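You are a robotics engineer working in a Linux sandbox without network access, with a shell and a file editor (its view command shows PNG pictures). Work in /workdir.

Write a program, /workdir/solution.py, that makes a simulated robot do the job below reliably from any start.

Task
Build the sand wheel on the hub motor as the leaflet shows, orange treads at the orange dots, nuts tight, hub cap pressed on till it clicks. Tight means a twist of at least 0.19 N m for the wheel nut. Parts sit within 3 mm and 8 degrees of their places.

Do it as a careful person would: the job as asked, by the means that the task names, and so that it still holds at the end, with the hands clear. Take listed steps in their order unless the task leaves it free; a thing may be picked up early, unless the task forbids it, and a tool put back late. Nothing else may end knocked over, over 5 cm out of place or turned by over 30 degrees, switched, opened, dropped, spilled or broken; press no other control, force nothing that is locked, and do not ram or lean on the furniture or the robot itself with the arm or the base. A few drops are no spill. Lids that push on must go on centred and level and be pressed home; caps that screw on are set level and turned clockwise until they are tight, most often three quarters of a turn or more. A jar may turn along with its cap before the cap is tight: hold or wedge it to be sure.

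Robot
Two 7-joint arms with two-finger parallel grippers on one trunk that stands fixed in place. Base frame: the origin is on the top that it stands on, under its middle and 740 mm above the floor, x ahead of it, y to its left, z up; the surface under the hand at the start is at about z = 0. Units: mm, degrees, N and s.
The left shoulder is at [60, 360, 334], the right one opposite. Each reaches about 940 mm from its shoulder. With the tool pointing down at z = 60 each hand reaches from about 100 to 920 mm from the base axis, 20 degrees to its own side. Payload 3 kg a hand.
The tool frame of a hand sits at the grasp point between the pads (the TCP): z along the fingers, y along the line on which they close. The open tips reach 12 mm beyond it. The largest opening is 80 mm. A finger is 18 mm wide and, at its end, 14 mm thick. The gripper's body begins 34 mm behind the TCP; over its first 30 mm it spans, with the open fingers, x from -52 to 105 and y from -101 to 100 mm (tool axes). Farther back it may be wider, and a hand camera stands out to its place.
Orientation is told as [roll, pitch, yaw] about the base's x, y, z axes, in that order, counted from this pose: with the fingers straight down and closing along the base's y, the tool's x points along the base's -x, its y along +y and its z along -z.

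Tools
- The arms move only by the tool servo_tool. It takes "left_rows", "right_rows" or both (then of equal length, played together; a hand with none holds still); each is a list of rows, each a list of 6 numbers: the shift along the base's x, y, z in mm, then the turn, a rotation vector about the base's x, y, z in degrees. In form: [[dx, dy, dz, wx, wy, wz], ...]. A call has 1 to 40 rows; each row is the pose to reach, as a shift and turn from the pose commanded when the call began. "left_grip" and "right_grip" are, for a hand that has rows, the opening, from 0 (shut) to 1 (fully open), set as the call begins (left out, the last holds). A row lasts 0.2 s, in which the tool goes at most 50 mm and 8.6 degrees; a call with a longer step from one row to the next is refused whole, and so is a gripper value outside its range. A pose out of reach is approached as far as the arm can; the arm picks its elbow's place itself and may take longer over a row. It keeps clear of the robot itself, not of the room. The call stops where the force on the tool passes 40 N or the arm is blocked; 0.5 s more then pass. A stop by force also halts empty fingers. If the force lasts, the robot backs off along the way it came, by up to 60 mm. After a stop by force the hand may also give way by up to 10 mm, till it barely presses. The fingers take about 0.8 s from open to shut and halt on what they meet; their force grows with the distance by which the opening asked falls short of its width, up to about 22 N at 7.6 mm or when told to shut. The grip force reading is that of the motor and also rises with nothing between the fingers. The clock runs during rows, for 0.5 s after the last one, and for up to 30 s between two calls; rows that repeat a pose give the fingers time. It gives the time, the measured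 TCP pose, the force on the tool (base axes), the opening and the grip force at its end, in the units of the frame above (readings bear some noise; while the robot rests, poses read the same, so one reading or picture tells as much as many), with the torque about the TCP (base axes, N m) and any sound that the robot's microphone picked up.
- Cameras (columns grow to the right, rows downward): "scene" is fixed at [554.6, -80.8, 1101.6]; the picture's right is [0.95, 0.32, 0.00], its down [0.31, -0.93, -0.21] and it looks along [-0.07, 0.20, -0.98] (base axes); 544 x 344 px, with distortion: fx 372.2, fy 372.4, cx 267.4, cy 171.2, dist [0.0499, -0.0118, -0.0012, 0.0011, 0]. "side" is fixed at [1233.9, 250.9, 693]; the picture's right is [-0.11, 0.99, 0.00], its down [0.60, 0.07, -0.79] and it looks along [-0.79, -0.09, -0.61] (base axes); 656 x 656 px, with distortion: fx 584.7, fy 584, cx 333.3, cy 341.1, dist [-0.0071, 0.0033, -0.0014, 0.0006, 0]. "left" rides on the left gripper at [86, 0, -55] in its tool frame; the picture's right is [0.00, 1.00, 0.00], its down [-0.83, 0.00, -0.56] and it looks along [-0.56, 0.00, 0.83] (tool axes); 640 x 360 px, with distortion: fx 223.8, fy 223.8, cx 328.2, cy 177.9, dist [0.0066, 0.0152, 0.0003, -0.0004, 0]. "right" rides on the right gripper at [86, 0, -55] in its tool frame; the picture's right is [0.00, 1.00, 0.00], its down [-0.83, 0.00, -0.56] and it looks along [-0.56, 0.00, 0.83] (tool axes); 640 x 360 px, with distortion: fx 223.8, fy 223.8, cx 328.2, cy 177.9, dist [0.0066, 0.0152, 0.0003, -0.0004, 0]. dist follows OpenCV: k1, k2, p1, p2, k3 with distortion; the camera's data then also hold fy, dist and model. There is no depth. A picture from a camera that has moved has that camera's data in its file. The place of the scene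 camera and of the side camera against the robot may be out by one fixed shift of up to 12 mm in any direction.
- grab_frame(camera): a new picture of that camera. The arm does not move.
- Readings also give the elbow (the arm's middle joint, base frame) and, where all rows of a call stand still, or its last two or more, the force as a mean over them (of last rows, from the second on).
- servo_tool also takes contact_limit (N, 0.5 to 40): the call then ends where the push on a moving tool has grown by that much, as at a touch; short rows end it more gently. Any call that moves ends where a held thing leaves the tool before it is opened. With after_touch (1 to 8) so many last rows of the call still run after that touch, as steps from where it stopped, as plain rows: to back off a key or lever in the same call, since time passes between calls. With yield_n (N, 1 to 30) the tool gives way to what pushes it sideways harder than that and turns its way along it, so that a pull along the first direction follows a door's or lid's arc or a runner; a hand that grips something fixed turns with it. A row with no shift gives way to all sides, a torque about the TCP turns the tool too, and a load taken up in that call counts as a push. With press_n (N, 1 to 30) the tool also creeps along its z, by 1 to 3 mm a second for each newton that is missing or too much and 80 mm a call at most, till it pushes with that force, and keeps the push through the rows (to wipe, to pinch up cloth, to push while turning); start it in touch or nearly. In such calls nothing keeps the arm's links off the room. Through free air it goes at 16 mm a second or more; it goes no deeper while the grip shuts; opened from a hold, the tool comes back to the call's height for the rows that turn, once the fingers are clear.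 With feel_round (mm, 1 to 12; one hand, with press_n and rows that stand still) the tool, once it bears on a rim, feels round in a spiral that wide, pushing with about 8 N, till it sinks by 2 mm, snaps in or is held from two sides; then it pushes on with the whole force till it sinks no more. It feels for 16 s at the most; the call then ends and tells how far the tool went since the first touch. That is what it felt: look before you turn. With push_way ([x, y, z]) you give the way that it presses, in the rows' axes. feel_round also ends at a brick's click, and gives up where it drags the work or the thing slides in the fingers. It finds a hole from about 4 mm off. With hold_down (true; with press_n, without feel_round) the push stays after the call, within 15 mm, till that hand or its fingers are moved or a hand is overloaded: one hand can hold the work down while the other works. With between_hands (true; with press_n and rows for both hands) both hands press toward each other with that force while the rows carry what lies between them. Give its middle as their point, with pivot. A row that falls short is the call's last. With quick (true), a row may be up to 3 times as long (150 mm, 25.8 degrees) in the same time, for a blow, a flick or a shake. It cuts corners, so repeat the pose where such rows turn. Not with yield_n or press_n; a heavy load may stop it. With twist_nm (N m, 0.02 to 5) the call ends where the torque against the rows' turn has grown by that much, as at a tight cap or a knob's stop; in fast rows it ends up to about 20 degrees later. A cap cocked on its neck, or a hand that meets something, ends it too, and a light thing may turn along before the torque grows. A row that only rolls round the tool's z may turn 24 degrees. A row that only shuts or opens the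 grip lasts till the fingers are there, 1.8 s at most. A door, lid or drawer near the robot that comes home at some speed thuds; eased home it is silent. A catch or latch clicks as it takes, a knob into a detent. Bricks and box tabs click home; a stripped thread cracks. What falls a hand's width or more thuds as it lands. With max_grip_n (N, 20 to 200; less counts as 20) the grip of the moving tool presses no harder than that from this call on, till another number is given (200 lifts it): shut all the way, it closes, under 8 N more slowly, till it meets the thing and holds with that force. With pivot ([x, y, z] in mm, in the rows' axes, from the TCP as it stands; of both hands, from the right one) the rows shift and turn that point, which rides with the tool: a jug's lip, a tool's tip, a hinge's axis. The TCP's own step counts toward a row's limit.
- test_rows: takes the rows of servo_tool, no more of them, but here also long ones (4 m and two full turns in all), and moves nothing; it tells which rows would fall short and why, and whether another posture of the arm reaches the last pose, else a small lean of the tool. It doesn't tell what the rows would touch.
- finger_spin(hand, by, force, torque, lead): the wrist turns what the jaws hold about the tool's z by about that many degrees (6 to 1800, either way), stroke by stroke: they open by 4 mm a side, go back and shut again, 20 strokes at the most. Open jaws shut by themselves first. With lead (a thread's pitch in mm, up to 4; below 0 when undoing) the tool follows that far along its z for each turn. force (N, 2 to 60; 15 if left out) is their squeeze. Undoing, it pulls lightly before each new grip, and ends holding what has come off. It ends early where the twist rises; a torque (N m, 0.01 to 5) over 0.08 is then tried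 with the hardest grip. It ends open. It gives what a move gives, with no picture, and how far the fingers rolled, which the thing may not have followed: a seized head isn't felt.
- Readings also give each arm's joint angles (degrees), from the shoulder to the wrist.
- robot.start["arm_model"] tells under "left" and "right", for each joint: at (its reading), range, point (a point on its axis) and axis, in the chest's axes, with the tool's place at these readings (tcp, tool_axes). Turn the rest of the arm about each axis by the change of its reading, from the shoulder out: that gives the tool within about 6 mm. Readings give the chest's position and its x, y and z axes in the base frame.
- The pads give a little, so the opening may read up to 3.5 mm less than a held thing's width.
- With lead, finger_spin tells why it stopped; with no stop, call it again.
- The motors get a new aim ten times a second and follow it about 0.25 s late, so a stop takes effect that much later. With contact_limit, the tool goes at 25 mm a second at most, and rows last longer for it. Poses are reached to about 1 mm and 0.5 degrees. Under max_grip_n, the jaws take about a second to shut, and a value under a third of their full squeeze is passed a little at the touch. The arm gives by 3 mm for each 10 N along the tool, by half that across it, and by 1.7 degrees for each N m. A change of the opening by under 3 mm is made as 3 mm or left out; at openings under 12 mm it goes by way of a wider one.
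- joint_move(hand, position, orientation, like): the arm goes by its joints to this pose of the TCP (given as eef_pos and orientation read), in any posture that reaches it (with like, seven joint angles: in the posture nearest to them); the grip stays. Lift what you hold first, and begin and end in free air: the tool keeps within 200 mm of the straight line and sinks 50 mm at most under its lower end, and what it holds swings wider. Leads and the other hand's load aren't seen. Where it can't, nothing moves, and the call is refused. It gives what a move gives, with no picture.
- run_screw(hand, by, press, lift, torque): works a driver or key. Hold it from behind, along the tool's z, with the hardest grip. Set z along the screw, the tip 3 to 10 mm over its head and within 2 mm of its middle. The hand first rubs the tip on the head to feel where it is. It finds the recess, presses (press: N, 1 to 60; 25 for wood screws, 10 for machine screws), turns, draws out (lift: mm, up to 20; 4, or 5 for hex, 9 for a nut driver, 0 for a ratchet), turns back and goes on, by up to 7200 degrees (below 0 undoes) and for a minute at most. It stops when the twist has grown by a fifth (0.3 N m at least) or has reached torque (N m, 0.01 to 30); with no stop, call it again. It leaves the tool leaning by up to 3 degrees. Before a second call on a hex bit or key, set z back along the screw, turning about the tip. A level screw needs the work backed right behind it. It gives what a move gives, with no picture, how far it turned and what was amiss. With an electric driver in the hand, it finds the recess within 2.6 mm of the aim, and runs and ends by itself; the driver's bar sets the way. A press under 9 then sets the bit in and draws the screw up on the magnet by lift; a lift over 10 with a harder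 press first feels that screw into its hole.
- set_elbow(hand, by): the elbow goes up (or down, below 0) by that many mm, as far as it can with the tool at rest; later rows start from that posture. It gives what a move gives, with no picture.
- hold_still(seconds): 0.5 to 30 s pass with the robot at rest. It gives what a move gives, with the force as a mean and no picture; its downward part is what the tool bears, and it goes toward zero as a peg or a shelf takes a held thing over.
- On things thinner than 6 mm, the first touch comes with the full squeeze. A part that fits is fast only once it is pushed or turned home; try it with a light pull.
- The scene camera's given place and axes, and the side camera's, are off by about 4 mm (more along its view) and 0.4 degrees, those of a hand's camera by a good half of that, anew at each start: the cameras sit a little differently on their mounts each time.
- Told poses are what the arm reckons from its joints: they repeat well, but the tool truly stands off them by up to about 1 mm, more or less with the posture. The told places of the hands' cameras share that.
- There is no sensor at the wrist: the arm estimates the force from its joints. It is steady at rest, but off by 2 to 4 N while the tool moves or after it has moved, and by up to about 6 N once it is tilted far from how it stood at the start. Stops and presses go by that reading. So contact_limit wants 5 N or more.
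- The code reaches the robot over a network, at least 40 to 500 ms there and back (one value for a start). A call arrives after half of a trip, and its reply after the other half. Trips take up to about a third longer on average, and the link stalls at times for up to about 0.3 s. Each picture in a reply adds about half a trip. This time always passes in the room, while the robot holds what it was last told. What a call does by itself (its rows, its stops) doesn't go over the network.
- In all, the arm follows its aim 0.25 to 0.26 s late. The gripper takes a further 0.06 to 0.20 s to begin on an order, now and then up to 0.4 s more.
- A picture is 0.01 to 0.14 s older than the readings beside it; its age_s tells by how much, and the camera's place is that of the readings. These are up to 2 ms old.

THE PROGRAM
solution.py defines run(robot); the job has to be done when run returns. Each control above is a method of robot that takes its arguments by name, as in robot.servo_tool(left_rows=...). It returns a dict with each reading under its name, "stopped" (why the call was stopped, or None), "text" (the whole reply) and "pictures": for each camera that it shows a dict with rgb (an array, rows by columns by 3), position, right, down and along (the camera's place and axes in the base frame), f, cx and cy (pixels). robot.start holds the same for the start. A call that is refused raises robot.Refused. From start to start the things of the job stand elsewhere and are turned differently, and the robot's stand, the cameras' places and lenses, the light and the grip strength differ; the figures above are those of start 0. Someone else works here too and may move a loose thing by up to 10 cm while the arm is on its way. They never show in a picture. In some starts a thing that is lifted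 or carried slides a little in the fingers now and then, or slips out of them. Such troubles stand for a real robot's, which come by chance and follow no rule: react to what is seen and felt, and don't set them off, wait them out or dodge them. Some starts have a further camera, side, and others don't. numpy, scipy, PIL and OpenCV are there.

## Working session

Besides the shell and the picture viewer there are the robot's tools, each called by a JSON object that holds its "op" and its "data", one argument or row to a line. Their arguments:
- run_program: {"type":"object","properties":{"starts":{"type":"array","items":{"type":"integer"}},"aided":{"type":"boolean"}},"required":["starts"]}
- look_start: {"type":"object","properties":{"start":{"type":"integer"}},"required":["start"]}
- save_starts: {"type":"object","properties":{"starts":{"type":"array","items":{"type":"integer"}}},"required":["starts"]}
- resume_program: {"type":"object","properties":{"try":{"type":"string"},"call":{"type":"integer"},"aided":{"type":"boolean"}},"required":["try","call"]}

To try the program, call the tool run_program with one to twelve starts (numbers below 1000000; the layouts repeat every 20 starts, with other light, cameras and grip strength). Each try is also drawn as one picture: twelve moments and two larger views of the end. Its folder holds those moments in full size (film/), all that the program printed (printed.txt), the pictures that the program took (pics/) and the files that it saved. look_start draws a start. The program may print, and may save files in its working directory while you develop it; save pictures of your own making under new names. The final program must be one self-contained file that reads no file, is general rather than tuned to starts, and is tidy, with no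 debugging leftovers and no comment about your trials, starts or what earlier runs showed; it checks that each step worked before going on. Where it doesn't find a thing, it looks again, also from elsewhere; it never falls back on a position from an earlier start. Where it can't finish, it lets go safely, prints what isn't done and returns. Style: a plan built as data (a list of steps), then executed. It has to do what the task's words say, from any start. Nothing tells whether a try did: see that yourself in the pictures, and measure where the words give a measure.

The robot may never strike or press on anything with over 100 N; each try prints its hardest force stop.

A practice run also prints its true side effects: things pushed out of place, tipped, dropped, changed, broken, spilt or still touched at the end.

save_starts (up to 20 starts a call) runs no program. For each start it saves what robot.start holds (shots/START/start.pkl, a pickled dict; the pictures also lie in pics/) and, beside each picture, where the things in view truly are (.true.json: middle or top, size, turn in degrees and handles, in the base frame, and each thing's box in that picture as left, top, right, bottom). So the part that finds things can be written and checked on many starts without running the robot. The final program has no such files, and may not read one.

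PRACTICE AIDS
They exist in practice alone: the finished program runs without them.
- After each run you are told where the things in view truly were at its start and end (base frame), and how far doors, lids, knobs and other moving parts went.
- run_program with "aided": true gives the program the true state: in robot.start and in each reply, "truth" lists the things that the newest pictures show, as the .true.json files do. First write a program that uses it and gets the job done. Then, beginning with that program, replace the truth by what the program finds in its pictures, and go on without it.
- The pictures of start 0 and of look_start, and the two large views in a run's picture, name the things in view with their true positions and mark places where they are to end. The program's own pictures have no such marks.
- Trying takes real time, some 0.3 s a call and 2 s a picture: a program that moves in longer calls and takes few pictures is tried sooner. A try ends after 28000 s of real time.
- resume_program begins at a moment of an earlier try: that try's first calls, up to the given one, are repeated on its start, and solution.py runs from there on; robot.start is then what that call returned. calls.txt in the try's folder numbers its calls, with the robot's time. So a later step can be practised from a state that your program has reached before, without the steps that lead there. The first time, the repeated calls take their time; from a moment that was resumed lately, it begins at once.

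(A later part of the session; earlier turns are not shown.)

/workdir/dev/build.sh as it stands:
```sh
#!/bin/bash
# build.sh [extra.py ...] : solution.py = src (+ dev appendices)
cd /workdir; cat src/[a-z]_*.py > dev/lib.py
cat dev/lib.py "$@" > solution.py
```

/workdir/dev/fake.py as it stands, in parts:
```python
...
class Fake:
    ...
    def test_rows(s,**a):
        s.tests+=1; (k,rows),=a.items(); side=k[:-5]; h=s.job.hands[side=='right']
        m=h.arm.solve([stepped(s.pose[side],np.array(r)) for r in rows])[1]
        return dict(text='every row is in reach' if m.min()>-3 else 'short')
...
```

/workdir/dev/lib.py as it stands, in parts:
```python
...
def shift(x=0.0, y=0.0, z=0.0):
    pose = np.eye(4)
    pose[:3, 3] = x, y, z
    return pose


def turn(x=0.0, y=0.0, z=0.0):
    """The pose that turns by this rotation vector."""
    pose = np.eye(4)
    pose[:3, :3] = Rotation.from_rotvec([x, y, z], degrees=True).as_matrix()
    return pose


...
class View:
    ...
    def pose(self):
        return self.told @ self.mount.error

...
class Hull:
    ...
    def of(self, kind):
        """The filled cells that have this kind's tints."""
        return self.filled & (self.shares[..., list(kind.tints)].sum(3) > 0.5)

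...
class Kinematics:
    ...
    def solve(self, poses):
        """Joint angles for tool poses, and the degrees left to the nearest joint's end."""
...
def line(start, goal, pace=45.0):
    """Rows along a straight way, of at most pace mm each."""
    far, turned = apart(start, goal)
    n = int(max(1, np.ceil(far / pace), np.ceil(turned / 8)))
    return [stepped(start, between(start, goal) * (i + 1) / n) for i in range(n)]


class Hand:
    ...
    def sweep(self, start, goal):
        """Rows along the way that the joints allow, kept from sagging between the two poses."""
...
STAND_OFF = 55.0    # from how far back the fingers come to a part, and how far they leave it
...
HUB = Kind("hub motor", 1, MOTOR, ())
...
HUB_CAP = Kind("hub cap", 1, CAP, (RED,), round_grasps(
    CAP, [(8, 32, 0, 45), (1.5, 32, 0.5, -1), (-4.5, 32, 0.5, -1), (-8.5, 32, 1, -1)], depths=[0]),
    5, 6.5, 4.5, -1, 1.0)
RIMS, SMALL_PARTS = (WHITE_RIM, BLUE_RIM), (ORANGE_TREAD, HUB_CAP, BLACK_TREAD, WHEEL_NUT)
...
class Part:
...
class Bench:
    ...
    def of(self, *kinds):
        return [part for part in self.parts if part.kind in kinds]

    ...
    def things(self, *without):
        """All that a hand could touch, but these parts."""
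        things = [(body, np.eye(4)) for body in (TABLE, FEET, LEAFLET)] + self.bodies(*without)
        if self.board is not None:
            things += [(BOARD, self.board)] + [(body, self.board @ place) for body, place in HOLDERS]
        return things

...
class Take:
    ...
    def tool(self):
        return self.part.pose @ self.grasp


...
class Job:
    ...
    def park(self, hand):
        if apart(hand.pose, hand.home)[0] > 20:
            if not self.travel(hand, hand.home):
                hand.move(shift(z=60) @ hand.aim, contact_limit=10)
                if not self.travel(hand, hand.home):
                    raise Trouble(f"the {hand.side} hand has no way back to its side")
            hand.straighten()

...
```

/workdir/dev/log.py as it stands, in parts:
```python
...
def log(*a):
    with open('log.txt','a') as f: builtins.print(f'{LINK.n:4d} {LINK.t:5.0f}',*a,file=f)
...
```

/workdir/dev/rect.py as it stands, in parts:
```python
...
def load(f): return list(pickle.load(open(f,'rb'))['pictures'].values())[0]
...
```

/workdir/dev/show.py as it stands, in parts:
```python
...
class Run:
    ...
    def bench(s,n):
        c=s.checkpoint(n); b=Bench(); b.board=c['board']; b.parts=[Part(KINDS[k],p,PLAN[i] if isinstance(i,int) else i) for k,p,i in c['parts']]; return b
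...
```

```bash
cd /workdir && sed -n 25,140p runs/023_start56/log.txt | cut -c1-220 | grep -v "^ *[0-9]* *[0-9]*        " | sed -n 28,110p
```

```text
 124   228    see l  orange tread 0.54 n1 d[ 0.7  1.3 -2.4  2.6 -4.1 -2. ] terr [0.1 0.1 0.1] tilt 60/60
 124   228    grip l orange tread at [740. 136.  33.] w52 lean 30 gap+14 cost 4.1 spot [ 6.1 -0.  16.6] along [-0.5  0.  -0.9]
 127   235    got 51.6 off [ 0.6 -0.1 -0.2] F[1.1, 1.4, 1.4] j[  12   51    0   87   43   45 -111]
 130   238    see lH orange tread 0.60 n1 d[-0.1  0.1 -0.3  0.5  0.1 -0.1] terr [-0.1  0.1 -0.4] tilt 59/60
 133   245    see lH orange tread 0.55 n1 d[-1.6  0.2  0.   0.3  0.3  0.4] terr [-0.6 -0.2  0.2] tilt 1/1
 133   245    anchor [-0.8 -0.3  0.   0.   0.1  0.2]
 136   250    see lH orange tread 0.57 n1 d[ 0.  -0.2  0.2  0.  -0.  -0.6] terr [-0.1  0.1 -0. ] tilt 1/1
 136   250    anchor [-0.8 -0.3 -0.1 -0.   0.1  0.2]
 139   255    let go at [ 0.9 -0.2  1.2  0.1 -0.   0.1] F [1.2, 0.8, 2.1]
 142   259    see l  orange tread 0.56 n1 d[ 0.5 -0.5  2.3 -0.1  0.8  0.7] terr [-1.1 -0.   1.6] tilt 1/0
 142   259 put an orange tread in slot 7 [cpu 104 real 564]
 145   269    see l  orange tread 0.60 n1 d[ 0.1 -0.4  0.1  0.3  0.6 -0.3] terr [ 0.   0.  -0.2] tilt 89/90
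 145   269    grip l orange tread at [676. 255.  17.] w52 lean 1 gap+14 cost 4.0 spot [ -2.4   0.  -14. ] along [ 1. -0.  0.]
 148   276    got 50.8 off [-0.3 -0.  -0.5] F[0.7, -0.1, 0.7] j[   9   44    1  104   -1   33 -177]
 151   280    see lH orange tread 0.57 n1 d[ 0.1 -0.6  0.5 -0.2 -0.3  0.1] terr [-0.3  0.  -0.2] tilt 89/90
 151   280    HAND_OVER
 154   284    see lH orange tread 0.15 n1 d[-1.   0.5 -0.4  1.   0.  -0. ] terr [ 0.3  0.3 -0.2] tilt 46/46
 154   284    see lH orange tread 0.27 n60 d[  2.1 -18.8 -11.4  -3.3  80.8 159.1] terr [  3.6 -23.6  -8.9] tilt 99/46
 157   295    see lH orange tread 0.31 n1 d[ 1.8 14.3  3.7 25.3 56.7 66.1] terr [ -1.9  20.9 -18.5] tilt 89/100
 157   295    see lH orange tread 0.54 n60 d[  0.2  -3.   22.1  32.2 -15.4   2.7] terr [ 2.3  7.3 -1.6] tilt 81/100
 159   305    STOP servo_tool stopped in row 16 (right hand): the arm was blocked (forearm on something outside); the commanded pose is now the measured one
 159   305   trouble: the right hand did not get to [662.  50. 244.]: stopped in row 16 (right hand): the arm was blocked (forearm on something outside); the commanded pose is now the measured one [cpu 115 real 610]
 159   305 put an orange tread in slot 7 [cpu 115 real 610]
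 161   310    SET_DOWN
 164   314    see lH orange tread 0.56 n1 d[-0.7 -1.  -0.3 -0.   0.1 -0. ] terr [ 6.5 -4.4 -0.5] tilt 90/90
 170   323    see l  orange tread 0.53 n1 d[ 0.4 -0.3 -0.3 -0.  -0.4  0.1] terr [ 6.7 -4.  -0.5] tilt 90/90
 173   332    see l  orange tread 0.51 n1 d[-0.4 -0.3  0.2  0.9  1.2 -0.4] terr [ 6.2 -4.3 -0.4] tilt 89/90
 173   332    grip l orange tread at [709. -50.  28.] w52 lean 1 gap+14 cost 3.8 spot [ -2.4   0.  -14. ] along [ 1. -0.  0.]
 176   339    got 50.8 off [ 0.8 -0.5 -0.1] F[0.3, -0.6, 1.0] j[  20   73   24   48  -26   64 -171]
 179   342    see lH orange tread 0.46 n1 d[-0.3 -0.7  0.3 -1.  -0.8 -0.6] terr [ 5.5 -4.1  0.3] tilt 90/90
 179   342    HAND_OVER
 182   348    see lH orange tread 0.16 n1 d[  -1.1    0.4   -0.9   -0.2 -125.6 -128.9] terr [-0.1 -0.1 -0.8] tilt 134/134
 182   348    see lH orange tread 0.27 n60 d[  -0.3  -18.2  -13.5    0.9  -74.9 -163.6] terr [  0.6 -17.7 -16.8] tilt 95/134
 185   359    see lH orange tread 0.26 n1 d[-0.5  0.7  0.7  1.2 -0.9  0. ] terr [ -1.    0.3 -23.5] tilt 47/86
 185   359    see lH orange tread 0.29 n60 d[  4.    4.8  18.1  37.2 -18.6   1.5] terr [ 4.9  7.4 -4.7] tilt 87/86
 188   367    see lH orange tread 0.58 n1 d[ 0.3 -4.9  6.5 -4.1  1.9 -4.4] terr [-0.2  0.4 -0.7] tilt 43/43
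 191   371    see lH orange tread 0.57 n1 d[-0.1 -0.6 -0.   0.1  0.   0. ] terr [-0.1  0.2 -0.3] tilt 44/44
 194   376    see r  orange tread 0.53 n1 d[-0.3 -1.   0.4 -0.2 -0.1 -0.8] terr [-0.5 -0.8  0.1] tilt 44/44
 194   376   trouble: the orange tread has slid too far to be handed over [cpu 130 real 690]
 194   376 put an orange tread in slot 7 [cpu 130 real 690]
 196   381    SET_DOWN
 199   384    see lH orange tread 0.57 n1 d[ 0.  -0.1  0.5 -0.5 -0.5  0.7] terr [-0.3 -0.  -0. ] tilt 91/90
 205   394    see l  orange tread 0.57 n1 d[ 0.2 -0.  -0.2  0.2  0.3 -0.2] terr [-0.7 -0.2 -0.6] tilt 90/90
 208   402    see l  orange tread 0.55 n1 d[ 0.  -0.3  0.2 -0.3  0.9 -0.2] terr [-0.7 -0.5 -0.4] tilt 89/90
 208   402    grip l orange tread at [711. -51.  28.] w52 lean 1 gap+14 cost 3.8 spot [ -2.4   0.  -14. ] along [ 1. -0.  0.]
 211   409    got 50.8 off [-0.3  0.6 -0.1] F[0.6, -0.5, 0.6] j[  18   72   27   52  -29   62 -126]
 214   412    see lH orange tread 0.54 n1 d[ 0.3  0.5  0.4 -0.3 -0.5  0.4] terr [-0.2 -0.6 -0.2] tilt 89/90
 214   412    HAND_OVER
 217   417    see lH orange tread 0.15 n1 d[-0.7 -0.  -0.3  0.8  0.  -0.1] terr [-0.4 -0.5 -0.3] tilt 46/46
 217   417    see lH orange tread 0.30 n60 d[ -1.2 -18.3 -10.6  33.    0.6   0.2] terr [ -1.  -16.   -9.5] tilt 78/46
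 220   426    see r  orange tread 0.28 n1 d[  0.    0.9  -0.6 175.    1.5   2. ] terr [ -1.  -19.8  -1.3] tilt 107/46
 220   426    grip r orange tread at [688. 102. 204.] w52 lean 78 gap+14 cost 0.0 spot [ 4.6  0.  17. ] along [ 0.  0. -1.]
 222   431    STOP servo_tool stopped in row 10 (right hand): the arm was blocked (forearm on something outside); the commanded pose is now the measured one
 224   434   trouble: the right hand stopped 15 mm short at the orange tread [cpu 138 real 749]
 224   434 put an orange tread in slot 7 [cpu 138 real 749]
 226   439    SET_DOWN
 229   445    see lH orange tread 0.29 n1 d[-0.   1.  -2.   2.4 -1.2  0.3] terr [ -5.  -10.7 -15.9] tilt 177/148
 229   445    see lH orange tread 0.35 n60 d[  11.4   12.9   -6.7  -84.1 -146.8  -57.2] terr [  8.1   4.1 -29.6] tilt 38/148
 231   452    REFUSED servo_tool row 1 steps farther than a row can; nothing moved
 232   452   trouble: servo_tool was refused: row 1 steps farther than a row can; nothing moved [cpu 141 real 768]
 232   452 put an orange tread in slot 7 [cpu 141 real 768]
 232   452    SET_DOWN
 235   460    see lH orange tread 0.32 n1 d[-1.   0.5  0.3  0.3  0.4 -0.3] terr [-19.  -20.5 -11.1] tilt 90/95
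 235   460    see lH orange tread 0.00 n60 d[ -5.   -6.2  30.  -33.   22.5  -0.9] terr [-23.9 -28.3  21.8] tilt 130/95
 240   469    see l  orange tread 0.18 n1 d[ 2.6 -4.1  4.5 -0.5  0.4 -2.2] terr [-18.2 -25.5  -0.1] tilt 90/90
 240   469    SEARCH
 256   494    stock 5 views [243, 246, 249, 252, 256] 7s missing {}
 256   494       orange tread [695. -64.  28.] terr [-0.8  0.5 -0.4] tilt 90/90
 259   506    see l  orange tread 0.54 n1 d[ 0.1 -0.1  0.2 -0.6  0.6 -0.1] terr [-0.7  0.3 -0.3] tilt 89/90
 259   506    grip l orange tread at [695. -64.  28.] w52 lean 1 gap+14 cost 3.7 spot [ -2.4   0.  -14. ] along [ 1. -0.  0.]
 262   513    got 50.8 off [0.4 0.3 0.1] F[-1.1, -0.2, 1.9] j[ 18  66  23  63 -25  56 -82]
 265   516    see lH orange tread 0.52 n1 d[-0.4 -0.3  0.3  1.  -0.4  0.2] terr [-0.6 -0.8  0.1] tilt 90/90
 265   516    HAND_OVER
 268   520    see lH orange tread 0.16 n1 d[-0.3  0.6 -0.8  0.3  0.   0.1] terr [-0.1  0.1 -0.2] tilt 46/45
 268   520    see lH orange tread 0.30 n60 d[ -0.6 -18.8  -9.9  30.9  -2.   -2.8] terr [ -0.1 -16.7  -8.4] tilt 76/45
 271   529    see r  orange tread 0.25 n1 d[  -0.7    0.2    0.7 -178.6   12.    -6.1] terr [ -1.5 -22.3   1.1] tilt 103/45
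 271   529    grip r orange tread at [689. 101. 205.] w52 lean 76 gap+14 cost 0.0 spot [ 4.6  0.  17. ] along [ 0.  0. -1.]
 273   535    STOP servo_tool stopped in row 11 (right hand): the arm was blocked (forearm on something outside); the commanded pose is now the measured one
 275   538   trouble: the right hand stopped 5 mm short at the orange tread [cpu 158 real 848]
 275   538 put an orange tread in slot 7 [cpu 158 real 848]
 277   543    SET_DOWN
 280   546    see lH orange tread 0.23 n1 d[-0.6 -1.4  1.4 -1.5  2.3 -0.6] terr [ -6.9 -13.5 -11.7] tilt 88/59
 280   546    see lH orange tread 0.26 n60 d[-3.  -7.5 -0.2  1.   1.9 -1.1] terr [ -9.3 -19.5 -13.2] tilt 90/59
```

```bash
cd /workdir && python3 dev/show.py 023_start56 2 1.0 151:raw 154:raw 157:raw 188:raw && cp view/a.png view/b.png && python3 dev/show.py 023_start54 2 1.0 329:raw 332:raw 187:raw 302:raw
```

```text
(no output)
```

View /workdir/view/b.png

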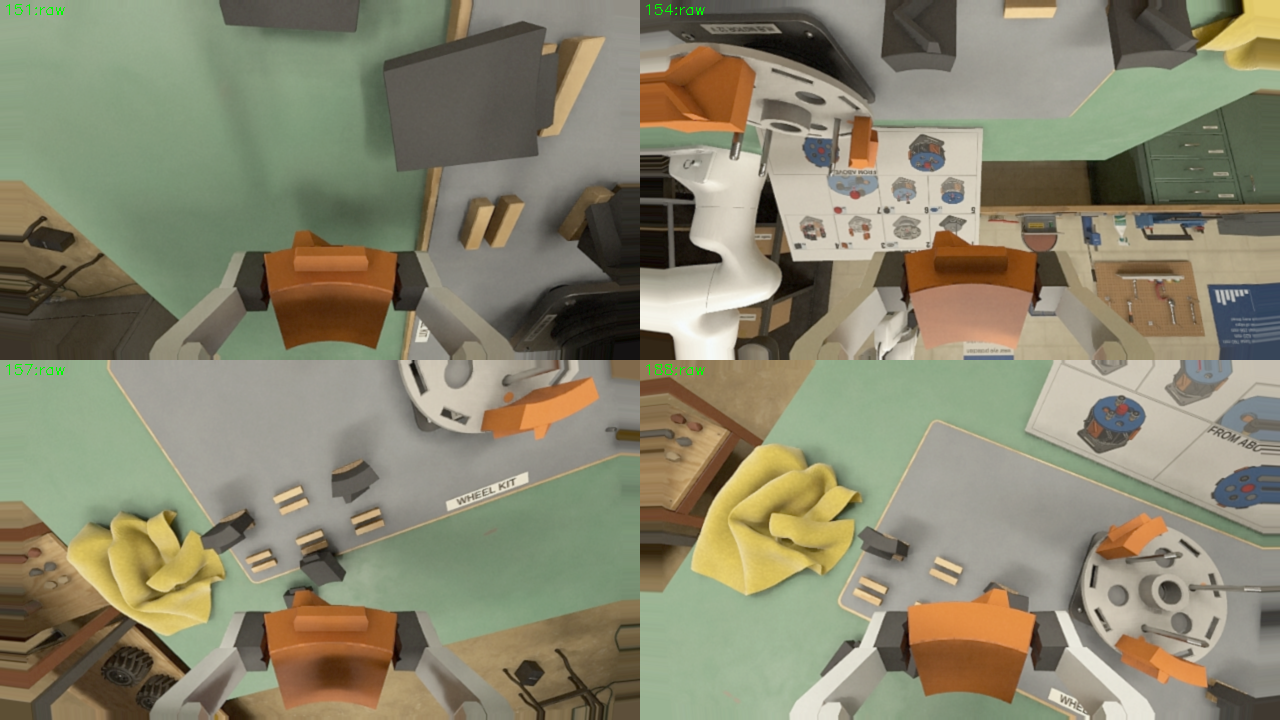

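View /workdir/view/a.png

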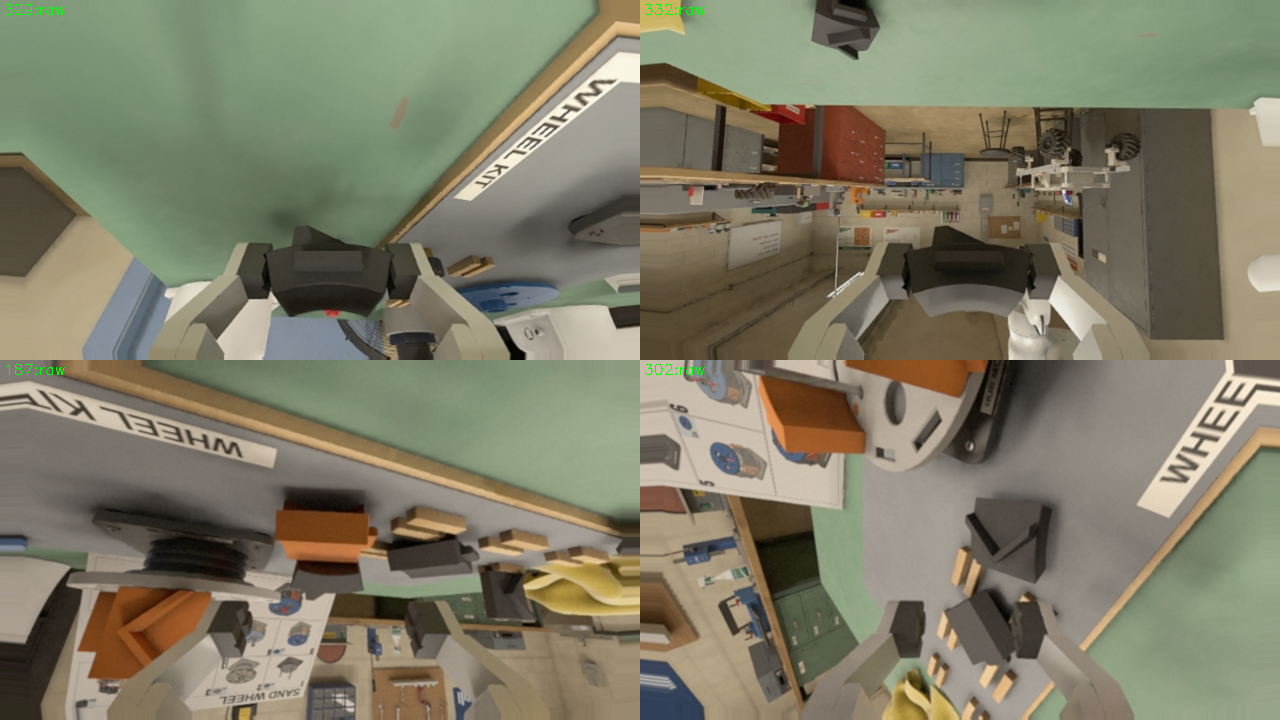

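```bash
cd /workdir && cat > dev/ctx.sh <<'E'
#!/bin/bash
# ctx.sh run pattern before after
grep -B${3:-6} -A${4:-3} -- "$2" runs/$1/log.txt | sed 's/\[cpu.*//; s/  */ /g; s/the commanded pose is now.*//; s/row \([0-9]*\), [0-9, ]*/row \1.. /' | cut -c1-${5:-170}
E
chmod +x dev/ctx.sh; for s in 43 48 49 59; do echo == $s; dev/ctx.sh 023_start$s "no way to pass" 4 0; done
```

```text
== 43
 301 498 grip r black tread at [319. 42. 44.] w52 lean 15 gap+14 cost 3.5 spot [ 3.8 0. 16.9] along [ 0.3 -0. -1. ]
 304 504 got 52.0 off [-0.2 0.2 -0.2] F[0.3, 3.6, 0.3] j[ 34 22 16 140 -66 15 94]
 307 507 see rH black tread 0.48 n1 d[-1.1 0. -0. 0.2 -0.4 -1.6] terr [-0.3 -0.3 0.4] tilt 0/1
 307 507 HAND_OVER
 307 507 trouble: the hands found no way to pass the black tread on 
--
 355 592 grip l black tread at [652. 228. 11.] w52 lean 0 gap+14 cost 2.5 spot [ 7.6 -0. 14. ] along [-1. 0. -0.]
 358 598 got 50.5 off [-0.4 0.8 0.1] F[0.6, 0.0, 0.6] j[ 17 38 -5 115 8 27 -46]
 361 601 see lH black tread 0.54 n1 d[-0.2 -0. 0. 0.5 0.3 0.3] terr [-0.3 0.3 0.9] tilt 89/90
 361 601 HAND_OVER
 361 601 trouble: the hands found no way to pass the black tread on 
== 48
 324 544 grip r black tread at [574. 53. 44.] w26 lean 15 gap+14 cost 2.3 spot [ 3.9 13.3 2.9] along [ 0. -0.3 -1. ]
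 327 550 got 25.5 off [-0.9 -0.1 0.3] F[1.0, -2.1, -1.6] j[ 45 47 -12 90 27 55 -143]
 330 553 see rH black tread 0.48 n1 d[-2. -0.3 -0.7 2. -1.6 -0.1] terr [ 0.1 0.2 -0.5] tilt 3/2
 330 553 HAND_OVER
 330 553 trouble: the hands found no way to pass the black tread on 
--
 372 616 grip l black tread at [739. 211. 18.] w52 lean 6 gap+7 cost 9.3 spot [-2.4 0. 14. ] along [ 1. -0. -0.]
 375 622 got 50.6 off [-0.1 0.1 -0. ] F[-0.4, -1.3, 0.5] j[ 36 53 -26 96 38 34 -71]
 378 625 see lH black tread 0.56 n1 d[ 0.5 -0.3 0.3 -0.5 -0.2 -0.1] terr [ 0.7 -0.9 -0.6] tilt 95/95
 378 625 HAND_OVER
 378 625 trouble: the hands found no way to pass the black tread on 
== 49
 157 254 grip r orange tread at [687. 85. 47.] w26 lean 0 gap+14 cost 1.6 spot [ 5.1 0. 17. ] along [ 0. 0. -1.]
 160 260 got 26.0 off [ 0. 0.3 -0.1] F[-0.4, -0.4, 0.1] j[ 35 62 2 62 -2 57 -144]
 163 263 see rH orange tread 0.52 n1 d[ 0.2 0.2 -1. -1.2 -0.5 -0.1] terr [ 2.1 -0. 1.4] tilt 1/2
 163 263 HAND_OVER
 163 263 trouble: the hands found no way to pass the orange tread on 
--
 372 621 grip l black tread at [556. 55. 43.] w52 lean 30 gap+14 cost 3.8 spot [ 6.1 -0. 16.6] along [-0.5 0. -0.9]
 375 627 got 52.0 off [-0.2 -0.4 -0.8] F[0.4, 0.6, 0.0] j[ 2 38 24 112 20 44 -124]
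 378 630 see lH black tread 0.53 n1 d[ 0.5 0.4 0.3 -0.7 0.6 -0.2] terr [ 0.5 -0.1 0.4] tilt 1/0
 378 630 HAND_OVER
 378 630 trouble: the hands found no way to pass the black tread on 
== 59
 294 523 grip l black tread at [782. 242. 24.] w26 lean 40 gap+14 cost 5.5 spot [ 4. 13.2 10.5] along [ 0.1 -0.9 -0.5]
 297 529 got 25.4 off [-1.1 -0.2 0.7] F[-1.1, 0.4, 2.3] j[-38 74 53 82 -15 44 -44]
 300 532 see lH black tread 0.51 n1 d[-1.1 0.2 0.9 -0.7 -1.7 3.6] terr [-0.7 0.8 1.7] tilt 92/90
 300 532 HAND_OVER
 300 532 trouble: the hands found no way to pass the black tread on 
--
 407 750 grip l black tread at [772. 142. 36.] w52 lean 17 gap+14 cost 6.2 spot [-2.2 0. 15.8] along [ 1. -0. -0.3]
 410 757 got 50.8 off [-0.7 -0. 0.2] F[-1.1, 0.9, 0.9] j[ -4 76 40 47 -28 79 -57]
 413 760 see lH black tread 0.57 n1 d[-0.3 -1.3 -0.7 0.3 -1. -0. ] terr [ 0.5 -1. 0.3] tilt 80/79
 413 760 HAND_OVER
 413 760 trouble: the hands found no way to pass the black tread on 
```

```bash
cd /workdir && dev/ctx.sh 023_start43 "hub cap" 0 0 | head -20; sed -n '/set the hub cap on/,$p' runs/023_start43/log.txt | sed 's/\[cpu.*//; s/  */ /g; s/row \([0-9]*\), [0-9, ]*/row \1.. /' | cut -c1-200 | head -40; echo; sed -n '/set the hub cap on/,$p' runs/023_start59/log.txt | sed 's/\[cpu.*//; s/  */ /g; s/row \([0-9]*\), [0-9, ]*/row \1.. /' | cut -c1-200 | head -16
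```

```text
 74 97 hub cap [137. 248. 11.] terr [-0.9 0.6 -0.6] tilt 180/180
--
 551 1088 hub cap [138. 246. 12.] terr [ 0.3 -0.7 0.1] tilt 178/180
--
 672 1439 hub cap [137. 247. 11.] terr [-0.7 0.3 -0.6] tilt 178/180
--
 793 1895 set the hub cap on 
--
 808 1908 see r hub cap 0.39 n1 d[ 0.4 -0.2 1.7 -3.3 -0.8 0.1] terr [-0.4 0.1 1.1] tilt 176/180
 808 1908 grip r hub cap at [138. 247. 13.] w32 lean 43 gap+14 cost 7.2 spot [ 2. 0.7 -10.6] along [-0.7 -0.2 0.7]
 812 1914 trouble: the right hand stopped 8 mm short at the hub cap 
 812 1914 set the hub cap on 
--
 827 1914 trouble: no hand can take the hub cap at [138. 247. 13.] 
 827 1914 set the hub cap on 
--
 833 1914 trouble: no hand can take the hub cap at [138. 247. 13.] 
 793 1895 set the hub cap on 
 794 1895 test right right hand would fall short: row 13 (row 13: the arm would meet the robot's body; short by 21.0 mm and 0.0 degrees; no clear posture reaches the last pose from here; it does with 
 795 1895 test right right hand would fall short: row 15 (row 15: the arm would meet the robot's body; short by 21.0 mm and 0.0 degrees; no clear posture reaches the last pose from here; it does with 
 796 1895 test right right hand would fall short: row 13.. (row 13: the arm would meet the other arm; short by 22.0 mm and 2.0 degrees; no clear posture reaches the last pose from h
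 797 1895 test right right hand would fall short: row 13 (row 13: the arm would meet the robot's body; short by 31.0 mm and 0.0 degrees; no clear posture reaches the last pose from here; it does with 
 798 1895 test right right hand would fall short: row 15 (row 15: the arm would meet the robot's body; short by 31.0 mm and 0.0 degrees; no clear posture reaches the last pose from here; it does with 
 799 1895 test right right hand would fall short: row 13.. (row 13: the arm would meet the other arm; short by 21.0 mm and 2.0 degrees; no clear posture reaches the last pose from h
 800 1895 test right right hand would fall short: row 13 (row 13: the arm would meet the robot's body; short by 34.0 mm and 0.0 degrees; no clear posture reaches the last pose from here; it does with 
 801 1895 test right right hand would fall short: row 15 (row 15: the arm would meet the robot's body; short by 34.0 mm and 0.0 degrees; no clear posture reaches the last pose from here; it does with 
 802 1895 test right right hand would fall short: row 12.. (row 12: the arm would meet the other arm; short by 10.0 mm and 0.0 degrees; no clear posture reaches the last pose fr
 803 1895 test right right hand would fall short: row 13 (row 13: the arm would meet the robot's body; short by 34.0 mm and 0.0 degrees; no clear posture reaches the last pose from here; it does with 
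 804 1895 test right right hand would fall short: row 15 (row 15: the arm would meet the robot's body; short by 34.0 mm and 0.0 degrees; no clear posture reaches the last pose from here; it does with 
 805 1895 test right right hand would fall short: row 13.. (row 13: the arm would meet the other arm; short by 18.0 mm and 3.0 degrees; no clear posture reaches the last pose from h
 808 1908 see r hub cap 0.39 n1 d[ 0.4 -0.2 1.7 -3.3 -0.8 0.1] terr [-0.4 0.1 1.1] tilt 176/180
 808 1908 grip r hub cap at [138. 247. 13.] w32 lean 43 gap+14 cost 7.2 spot [ 2. 0.7 -10.6] along [-0.7 -0.2 0.7]
 812 1914 trouble: the right hand stopped 8 mm short at the hub cap 
 812 1914 set the hub cap on 
 813 1914 test right right hand would fall short: row 9 (row 9: the arm would meet the robot's body; short by 6.0 mm and 0.0 degrees; no clear posture reaches the last pose from here; it does with the
 814 1914 test right right hand would fall short: row 11 (row 11: the arm would meet the robot's body; short by 6.0 mm and 0.0 degrees; no clear posture reaches the last pose from here; it does with t
 815 1914 test right right hand would fall short: row 17 (row 17: the arm would meet the robot's body; short by 6.0 mm and 0.0 degrees; no clear posture reaches the last pose from here; it does with t
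 816 1914 test right right hand would fall short: row 12 (row 12: the arm would meet the robot's body; short by 13.0 mm and 0.0 degrees; no clear posture reaches the last pose from here; it does with 
 817 1914 test right right hand would fall short: row 13 (row 13: the arm would meet the robot's body; short by 13.0 mm and 0.0 degrees; no clear posture reaches the last pose from here; it does with 
 818 1914 test right right hand would fall short: row 19 (row 19: the arm would meet the robot's body; short by 13.0 mm and 0.0 degrees; no clear posture reaches the last pose from here; it does with 
 819 1914 test right right hand would fall short: row 9 (row 9: the arm would meet the robot's body; short by 9.0 mm and 0.0 degrees; no clear posture reaches the last pose from here; it does with the
 820 1914 test right right hand would fall short: row 11 (row 11: the arm would meet the robot's body; short by 9.0 mm and 0.0 degrees; no clear posture reaches the last pose from here; it does with t
 821 1914 test right right hand would fall short: row 17 (row 17: the arm would meet the robot's body; short by 9.0 mm and 0.0 degrees; no clear posture reaches the last pose from here; it does with t
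 822 1914 test right right hand would fall short: row 12 (row 12: the arm would meet the robot's body; short by 9.0 mm and 0.0 degrees; no clear posture reaches the last pose from here; it does with t
 823 1914 test right right hand would fall short: row 13 (row 13: the arm would meet the robot's body; short by 9.0 mm and 0.0 degrees; no clear posture reaches the last pose from here; it does with t
 824 1914 test right right hand would fall short: row 12.. (row 12: the arm would meet the other arm; short by 4.0 mm and 0.0 degrees; no clear posture reaches the last pose from here; 
 825 1914 test right right hand would fall short: row 26 (row 26: the arm would meet the robot's body; short by 41.0 mm and 0.0 degrees; no clear posture reaches the last pose from here; it does with 
 826 1914 test right right hand would fall short: row 15.. (row 15: the arm would meet the other arm; short by 2.0 mm and 11.0 degrees; no clear posture reac
 827 1914 test right right hand would fall short: row 15.. (row 15: the arm would meet the other arm; short by 2.0 mm and 11.0 degrees; n
 827 1914 trouble: no hand can take the hub cap at [138. 247. 13.] 
 827 1914 set the hub cap on 
 828 1914 test right right hand would fall short: row 22.. (row 22: the arm would meet the robot's body; short by 19.0 mm and 0.0 degrees; no clear posture reaches the last pose from here; it does wit
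 829 1914 test right right hand would fall short: row 14.. (row 14: the arm would meet the other arm; short by 1.0 mm and 5.0 degrees; no clear posture reaches t
 830 1914 test right right hand would fall short: row 14.. (row 14: the arm would meet the other arm; short by 1.0 mm and 4.0 degrees; no
 831 1914 test right right hand would fall short: row 29 (row 29: the arm would meet the robot's body; short by 54.0 mm and 0.0 degrees; no clear posture reaches the last pose from here; it does with 
 832 1914 test right right hand would fall short: row 16.. (row 16: the arm would meet the other arm; short by 1.0 mm and 7.0 degrees; no clear postu
 833 1914 test right right hand would fall short: row 15.. (row 15: the arm would meet the other arm; short by 1.0 mm and

 751 2074 set the hub cap on 
 754 2080 test right right hand would fall short: row 25.. (row 25: the arm would meet the robot's body; short by 18.0 mm and 0.0 degrees; no clear posture reaches the last pose from here; it does wit
 755 2080 test right right hand would fall short: row 22.. (row 22: the arm would meet the robot's body; short by 28.0 mm and 2.0 degrees; no clear posture reaches the last pose from here; 
 756 2080 test right right hand would fall short: row 20.. (row 20: the arm would meet the robot's body; short by 11.0 mm and 1.0 degrees; no clear posture reaches the last 
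 757 2080 test right right hand would fall short: row 25.. (row 25: the arm would meet the robot's body; short by 19.0 mm and 0.0 degrees; no clear posture reaches the last pose from here; it does wit
 758 2080 test right right hand would fall short: row 22.. (row 22: the arm would meet the other arm; short by 21.0 mm and 2.0 degrees; no clear posture reaches the last pose from here; it 
 759 2080 test right right hand would fall short: row 20.. (row 20: the arm would meet the other arm; short by 16.0 mm and 2.0 degrees; no clear posture reaches the last pos
 760 2080 test right right hand would fall short: row 26 (row 26: the arm would meet the robot's body; short by 18.0 mm and 0.0 degrees; no clear posture reaches the last pose from here; it does with 
 761 2080 test right right hand would fall short: row 22.. (row 22: the arm would meet the other arm; short by 23.0 mm and 2.0 degrees; no clear posture reaches the last pose from here; it does with t
 762 2080 test right right hand would fall short: row 21.. (row 21: the arm would meet the other arm; short by 23.0 mm and 2.0 degrees; no clear posture reaches the last pose from h
 763 2080 test right right hand would fall short: row 25.. (row 25: the arm would meet the robot's body; short by 18.0 mm and 0.0 degrees; no clear posture reaches the last pose from here; it does wit
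 764 2080 test right right hand would fall short: row 22.. (row 22: the arm would meet the robot's body; short by 28.0 mm and 2.0 degrees; no clear posture reaches the last pose from here; 
 765 2080 test right right hand would fall short: row 20.. (row 20: the arm would meet the robot's body; short by 11.0 mm and 1.0 degrees; no clear posture reaches the last 
 765 2080 trouble: no hand can take the hub cap at [ 84. 235. 12.] 
 765 2080 set the hub cap on 
 766 2080 test right right hand would fall short: row 25.. (row 25: the arm would meet the robot's body; short by 19.0 mm and 0.0 degrees; no clear posture reaches the last pose from here; it does wit
```

```bash
cd /workdir && cat dev/fake.py; grep "test right" runs/023_start59/log.txt | head -1; cat dev/ed.py
```

```text
import os,sys; os.environ['OPENBLAS_NUM_THREADS']='1'
exec(open('/workdir/dev/lib.py').read())
import pickle,time
np.set_printoptions(precision=1,suppress=True,linewidth=170)
KINDS={k.name:k for k in (HUB,)+RIMS+SMALL_PARTS}
class Fake:
    class Refused(Exception): pass
    def __init__(s,n):
        s.start=pickle.load(open(f'/workdir/shots/{n%20}/start.pkl','rb')); s.t=0; s.n=0; s.tests=0; s.pose={}; s.gap={}; s.job=None
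        for side in('left','right'):
            h=Hand(s,side,None); s.pose[side]=h.pose; s.gap[side]=80.
    def reply(s,**k):
        r=dict(stopped=None,text='',**k); s.n+=1
        for h in s.job.hands:
            P=s.pose[h.side]; r[h.side+'_eef_pos']=P[:3,3].copy(); r[h.side+'_orientation']=Rotation.from_matrix(P[:3,:3]@FINGERS_DOWN[:3,:3]).as_euler('xyz',degrees=True)
            r[h.side+'_finger_gap']=s.gap[h.side]; r[h.side+'_joint angles']=h.arm.solve(P)[0][0]
        return r
    def servo_tool(s,**a):
        for side in('left','right'):
            rows=a.get(side+'_rows')
            if rows is None: continue
            d=np.diff(np.vstack([np.zeros(6),rows]),axis=0); assert len(rows)<=40 and np.linalg.norm(d[:,:3],axis=1).max()<=50
            P=[s.pose[side]]+[stepped(s.pose[side],np.array(r)) for r in rows]; assert max(apart(p,q)[1] for p,q in zip(P,P[1:]))<=8.6
            s.pose[side]=P[-1]; s.t+=0.2*len(rows)+0.8
            if side+'_grip' in a: s.gap[side]=80*a[side+'_grip'] or s.width
        return s.reply(**({'heard':'snap'} if 'press_n' in a else {}))
    def test_rows(s,**a):
        s.tests+=1; (k,rows),=a.items(); side=k[:-5]; h=s.job.hands[side=='right']
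        m=h.arm.solve([stepped(s.pose[side],np.array(r)) for r in rows])[1]
        return dict(text='every row is in reach' if m.min()>-3 else 'short')
    def grab_frame(s,**a): return s.reply()
    def finger_spin(s,**a): s.job.spin(); return {**s.reply(),'stopped':'twist'}
class V: pass
def identify(kind,guesses,*a,**k): return guesses[0],0.6
def fit(shape,pose,*a,**k): return pose,0.6
def go(n,verbose):
    R=Fake(n); job=Job(R); R.job=job; R.width=0; t0=time.time(); notes=[]
    job.look=lambda hand:V()
    job.bench.parts=[Part(KINDS[k],p,'fixed' if k=='hub motor' else None) for k,p in pickle.load(open(f'/workdir/dev/lay{n}.pkl','rb'))]
    job.bench.board=job.bench.parts[0].pose@shift(z=-57)@turn(z=-90); job.bench.take_stock=lambda *a:None
    g=job.grip
    def grip(take): R.width=take.width; notes.append(f'{take.hand.side[0]}:w{take.width:.0f},l{lean(take.tool):.0f},g{take.gap-take.width:.0f},c{take.cost:.0f}'); g(take); R.width=0
    job.grip=grip
    sd=job.set_down
    def set_down(h): notes.append('ASIDE'); p=h.load; sd(h); notes.append(f'{p.place.round()} t{angle(p.pose[:3,2],UP):.0f}')
    job.set_down=set_down
    def spin():
        for p in job.bench.of(WHEEL_NUT):
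            if p.step: p.pose[2,3]=job.seat_of(p.step)[2,3]
    job.spin=spin
    out=[]
    for h in job.hands:
        k=len(job.look_round(job.bench.parts[0].place,4,[h],155,(-10,22)))
        if k<4: out.append(f'calib {h.side} {k}')
    for step in PLAN[2:]:
        t1=time.time(); notes.clear(); f0=len(job.planner.failed)
        for k in range(3):
            try: job.tidy_up(); step.action(job,step); break
            except Trouble as t: notes.append('TROUBLE '+str(t))
        odd=len(notes)>1 or time.time()-t1>6 or len(job.planner.failed)>f0
        if verbose or odd: out.append(f"{step.words}: {' '.join(notes)} [{time.time()-t1:.0f}s fails {len(job.planner.failed)-f0}]")
        if sum('TROUBLE' in x for x in notes)>2: break
    print(f'== {n}: cpu {time.time()-t0:.0f}s sim {R.t:.0f}s calls {R.n} tests {R.tests}\n  '+'\n  '.join(out),flush=True)
for n in sys.argv[1:]: go(int(n.rstrip('v')),n.endswith('v'))
 754  2080    test right right hand would fall short: row 25, 26, 27 (row 25: the arm would meet the robot's body; short by 18.0 mm and 0.0 degrees; no clear posture reaches the last pose from here; it does with the
def sub(f,a,b,n=1):
    p='/workdir/'+f; s=open(p).read(); assert s.count(a)>=1,(f,a); assert n==0 or s.count(a)==n,(f,a,s.count(a)); open(p,'w').write(s.replace(a,b))
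```

```bash
cd /workdir && python3 - <<'E'
import pickle,numpy as np
for n in range(20):
    L=pickle.load(open(f'dev/lay{n}.pkl','rb'))
    print(n,[(k.split()[-1],p[:3,3].round().astype(int).tolist(),int(np.degrees(np.arccos(np.clip(p[2,2],-1,1))))) for k,p in L if np.hypot(p[0,3]-60,p[1,3]-360)<235])
E
cat > dev/t7.py <<'E'

import pickle,time
def run(robot):
    KINDS={k.name:k for k in (HUB,)+RIMS+SMALL_PARTS}
    job=Job(robot); out=[]
    for h in job.hands: job.park(h)
    for n in LAYS[int(round(robot.start['left_eef_pos'][0]*10))%1]:
        job.bench.parts=[Part(KINDS[k],p,'fixed' if k=='hub motor' else None) for k,p in pickle.load(open(f'/workdir/dev/lay{n}.pkl','rb'))]
        job.bench.board=job.bench.parts[0].pose@shift(z=-57)@turn(z=-90)
        cap=job.bench.of(HUB_CAP)[0]; job.bench.parts=[job.bench.parts[0],cap]
        takes=sorted(job.planner.takes(cap,job.bench.things(cap)),key=lambda t:t.cost)
        for h in job.hands:
            mine=[t for t in takes if t.hand is h]; mine=mine[::max(1,len(mine)//40)]
            for t in mine:
                so=t.tool@shift(z=-STAND_OFF); up=shift(z=100)@so
                rows=h.sweep(h.aim,up)+line(up,so)+[t.tool]
                some=np.unique(np.linspace(0,len(rows)-1,40).round().astype(int))
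                try: text=robot.test_rows(**h.rows([rows[i] for i in some]))['text']
                except robot.Refused as e: text='REF '+str(e)
                out.append(dict(n=n,side=h.side,tool=t.tool,cost=t.cost,gap=t.gap,text=text,rows=len(some),j=h.arm.solve(t.tool)[0][0],total=sum(x.hand is h for x in takes)))
    pickle.dump(dict(out=out,start={k:v for k,v in robot.start.items() if k not in('pictures','truth')}),open('scan.pkl','wb'))
LAYS=[[3,7,14,17,19,0]]
E
bash dev/build.sh dev/t7.py
```

```text
0 [('cap', [80, 210, 10], 0), ('nut', [164, 155, 22], 0)]
1 [('cap', [53, 194, 10], 0), ('nut', [209, 221, 12], 0)]
2 [('cap', [70, 177, 9], 0), ('nut', [257, 249, 12], 0)]
3 [('cap', [139, 248, 12], 179), ('nut', [219, 252, 12], 0)]
4 [('cap', [128, 208, 9], 0), ('nut', [186, 179, 22], 0), ('nut', [231, 239, 11], 179)]
5 [('cap', [44, 138, 12], 179), ('nut', [202, 182, 23], 0), ('nut', [254, 248, 12], 0)]
6 [('nut', [194, 226, 12], 0)]
7 [('cap', [74, 233, 12], 0), ('nut', [222, 209, 12], 0)]
8 [('cap', [147, 204, 12], 12), ('nut', [212, 207, 12], 0)]
9 [('cap', [43, 161, 11], 0), ('nut', [219, 211, 12], 0)]
10 [('cap', [161, 236, 9], 0), ('nut', [217, 214, 12], 0)]
11 [('cap', [128, 166, 13], 12), ('nut', [229, 239, 12], 179)]
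12 [('cap', [104, 215, 9], 0), ('nut', [171, 235, 12], 0)]
13 [('cap', [107, 228, 9], 0), ('nut', [195, 188, 22], 0), ('nut', [244, 253, 11], 179)]
14 [('cap', [35, 173, 12], 179), ('nut', [215, 208, 12], 0)]
15 [('cap', [76, 179, 13], 13)]
16 [('cap', [168, 212, 10], 0)]
17 [('cap', [81, 236, 10], 0), ('nut', [167, 251, 12], 0)]
18 [('cap', [88, 203, 14], 14), ('nut', [159, 203, 12], 0)]
19 [('cap', [83, 235, 13], 0), ('nut', [184, 231, 13], 89)]
```

{"op": "run_program", "data": {
  "starts": [3]
}}

```text
start 3: the program ran to its end; ended at 31 s after 110 calls; force stops 0; side effects: none; picture: runs/024_start3/film.png
truly, at the start (base frame, mm): slotted rim middle [712.0, -38.0, 25.0], turned -160.0 degrees; orange tread middle [687.0, 89.0, 41.0], turned 90.0 degrees; black tread middle [770.0, 89.0, 41.0], turned 90.0 degrees; black tread middle [556.0, 39.0, 40.0], turned -177.0 degrees; orange tread middle [599.0, 212.0, 29.0], turned 114.0 degrees; black tread middle [866.0, 189.0, 15.0], turned 99.0 degrees; black tread middle [655.0, 225.0, 14.0], turned -124.0 degrees; orange tread middle [213.0, 89.0, 41.0], turned 90.0 degrees; black tread middle [322.0, 43.0, 40.0], turned 19.0 degrees; black tread middle [130.0, 89.0, 41.0], turned 90.0 degrees; outer rim middle [188.0, -38.0, 23.0], turned 165.0 degrees; wheel nut middle [302.0, 181.0, 23.0], turned -135.0 degrees; wheel nut middle [277.0, 128.0, 23.0], turned 157.0 degrees; wheel nut middle [218.0, 252.0, 12.0], turned 61.0 degrees; hub cap middle [138.0, 247.0, 12.0], turned -103.0 degrees; hub motor middle [450.0, 10.0, 71.0], turned 180.0 degrees
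truly, at the end (base frame, mm): slotted rim middle [712.0, -38.0, 25.0], turned -160.0 degrees; orange tread middle [687.0, 89.0, 41.0], turned 90.0 degrees; black tread middle [770.0, 89.0, 41.0], turned 90.0 degrees; black tread middle [556.0, 39.0, 40.0], turned -177.0 degrees; orange tread middle [599.0, 212.0, 29.0], turned 114.0 degrees; black tread middle [866.0, 189.0, 15.0], turned 99.0 degrees; black tread middle [655.0, 225.0, 14.0], turned -124.0 degrees; orange tread middle [213.0, 89.0, 41.0], turned 90.0 degrees; black tread middle [322.0, 43.0, 40.0], turned 19.0 degrees; black tread middle [130.0, 89.0, 41.0], turned 90.0 degrees; outer rim middle [188.0, -38.0, 23.0], turned 165.0 degrees; wheel nut middle [302.0, 181.0, 23.0], turned -135.0 degrees; wheel nut middle [277.0, 128.0, 23.0], turned 157.0 degrees; wheel nut middle [218.0, 252.0, 12.0], turned 61.0 degrees; hub cap middle [138.0, 247.0, 12.0], turned -103.0 degrees; wheel leaflet middle [432.0, -275.0, 133.0], turned 172.0 degrees
```

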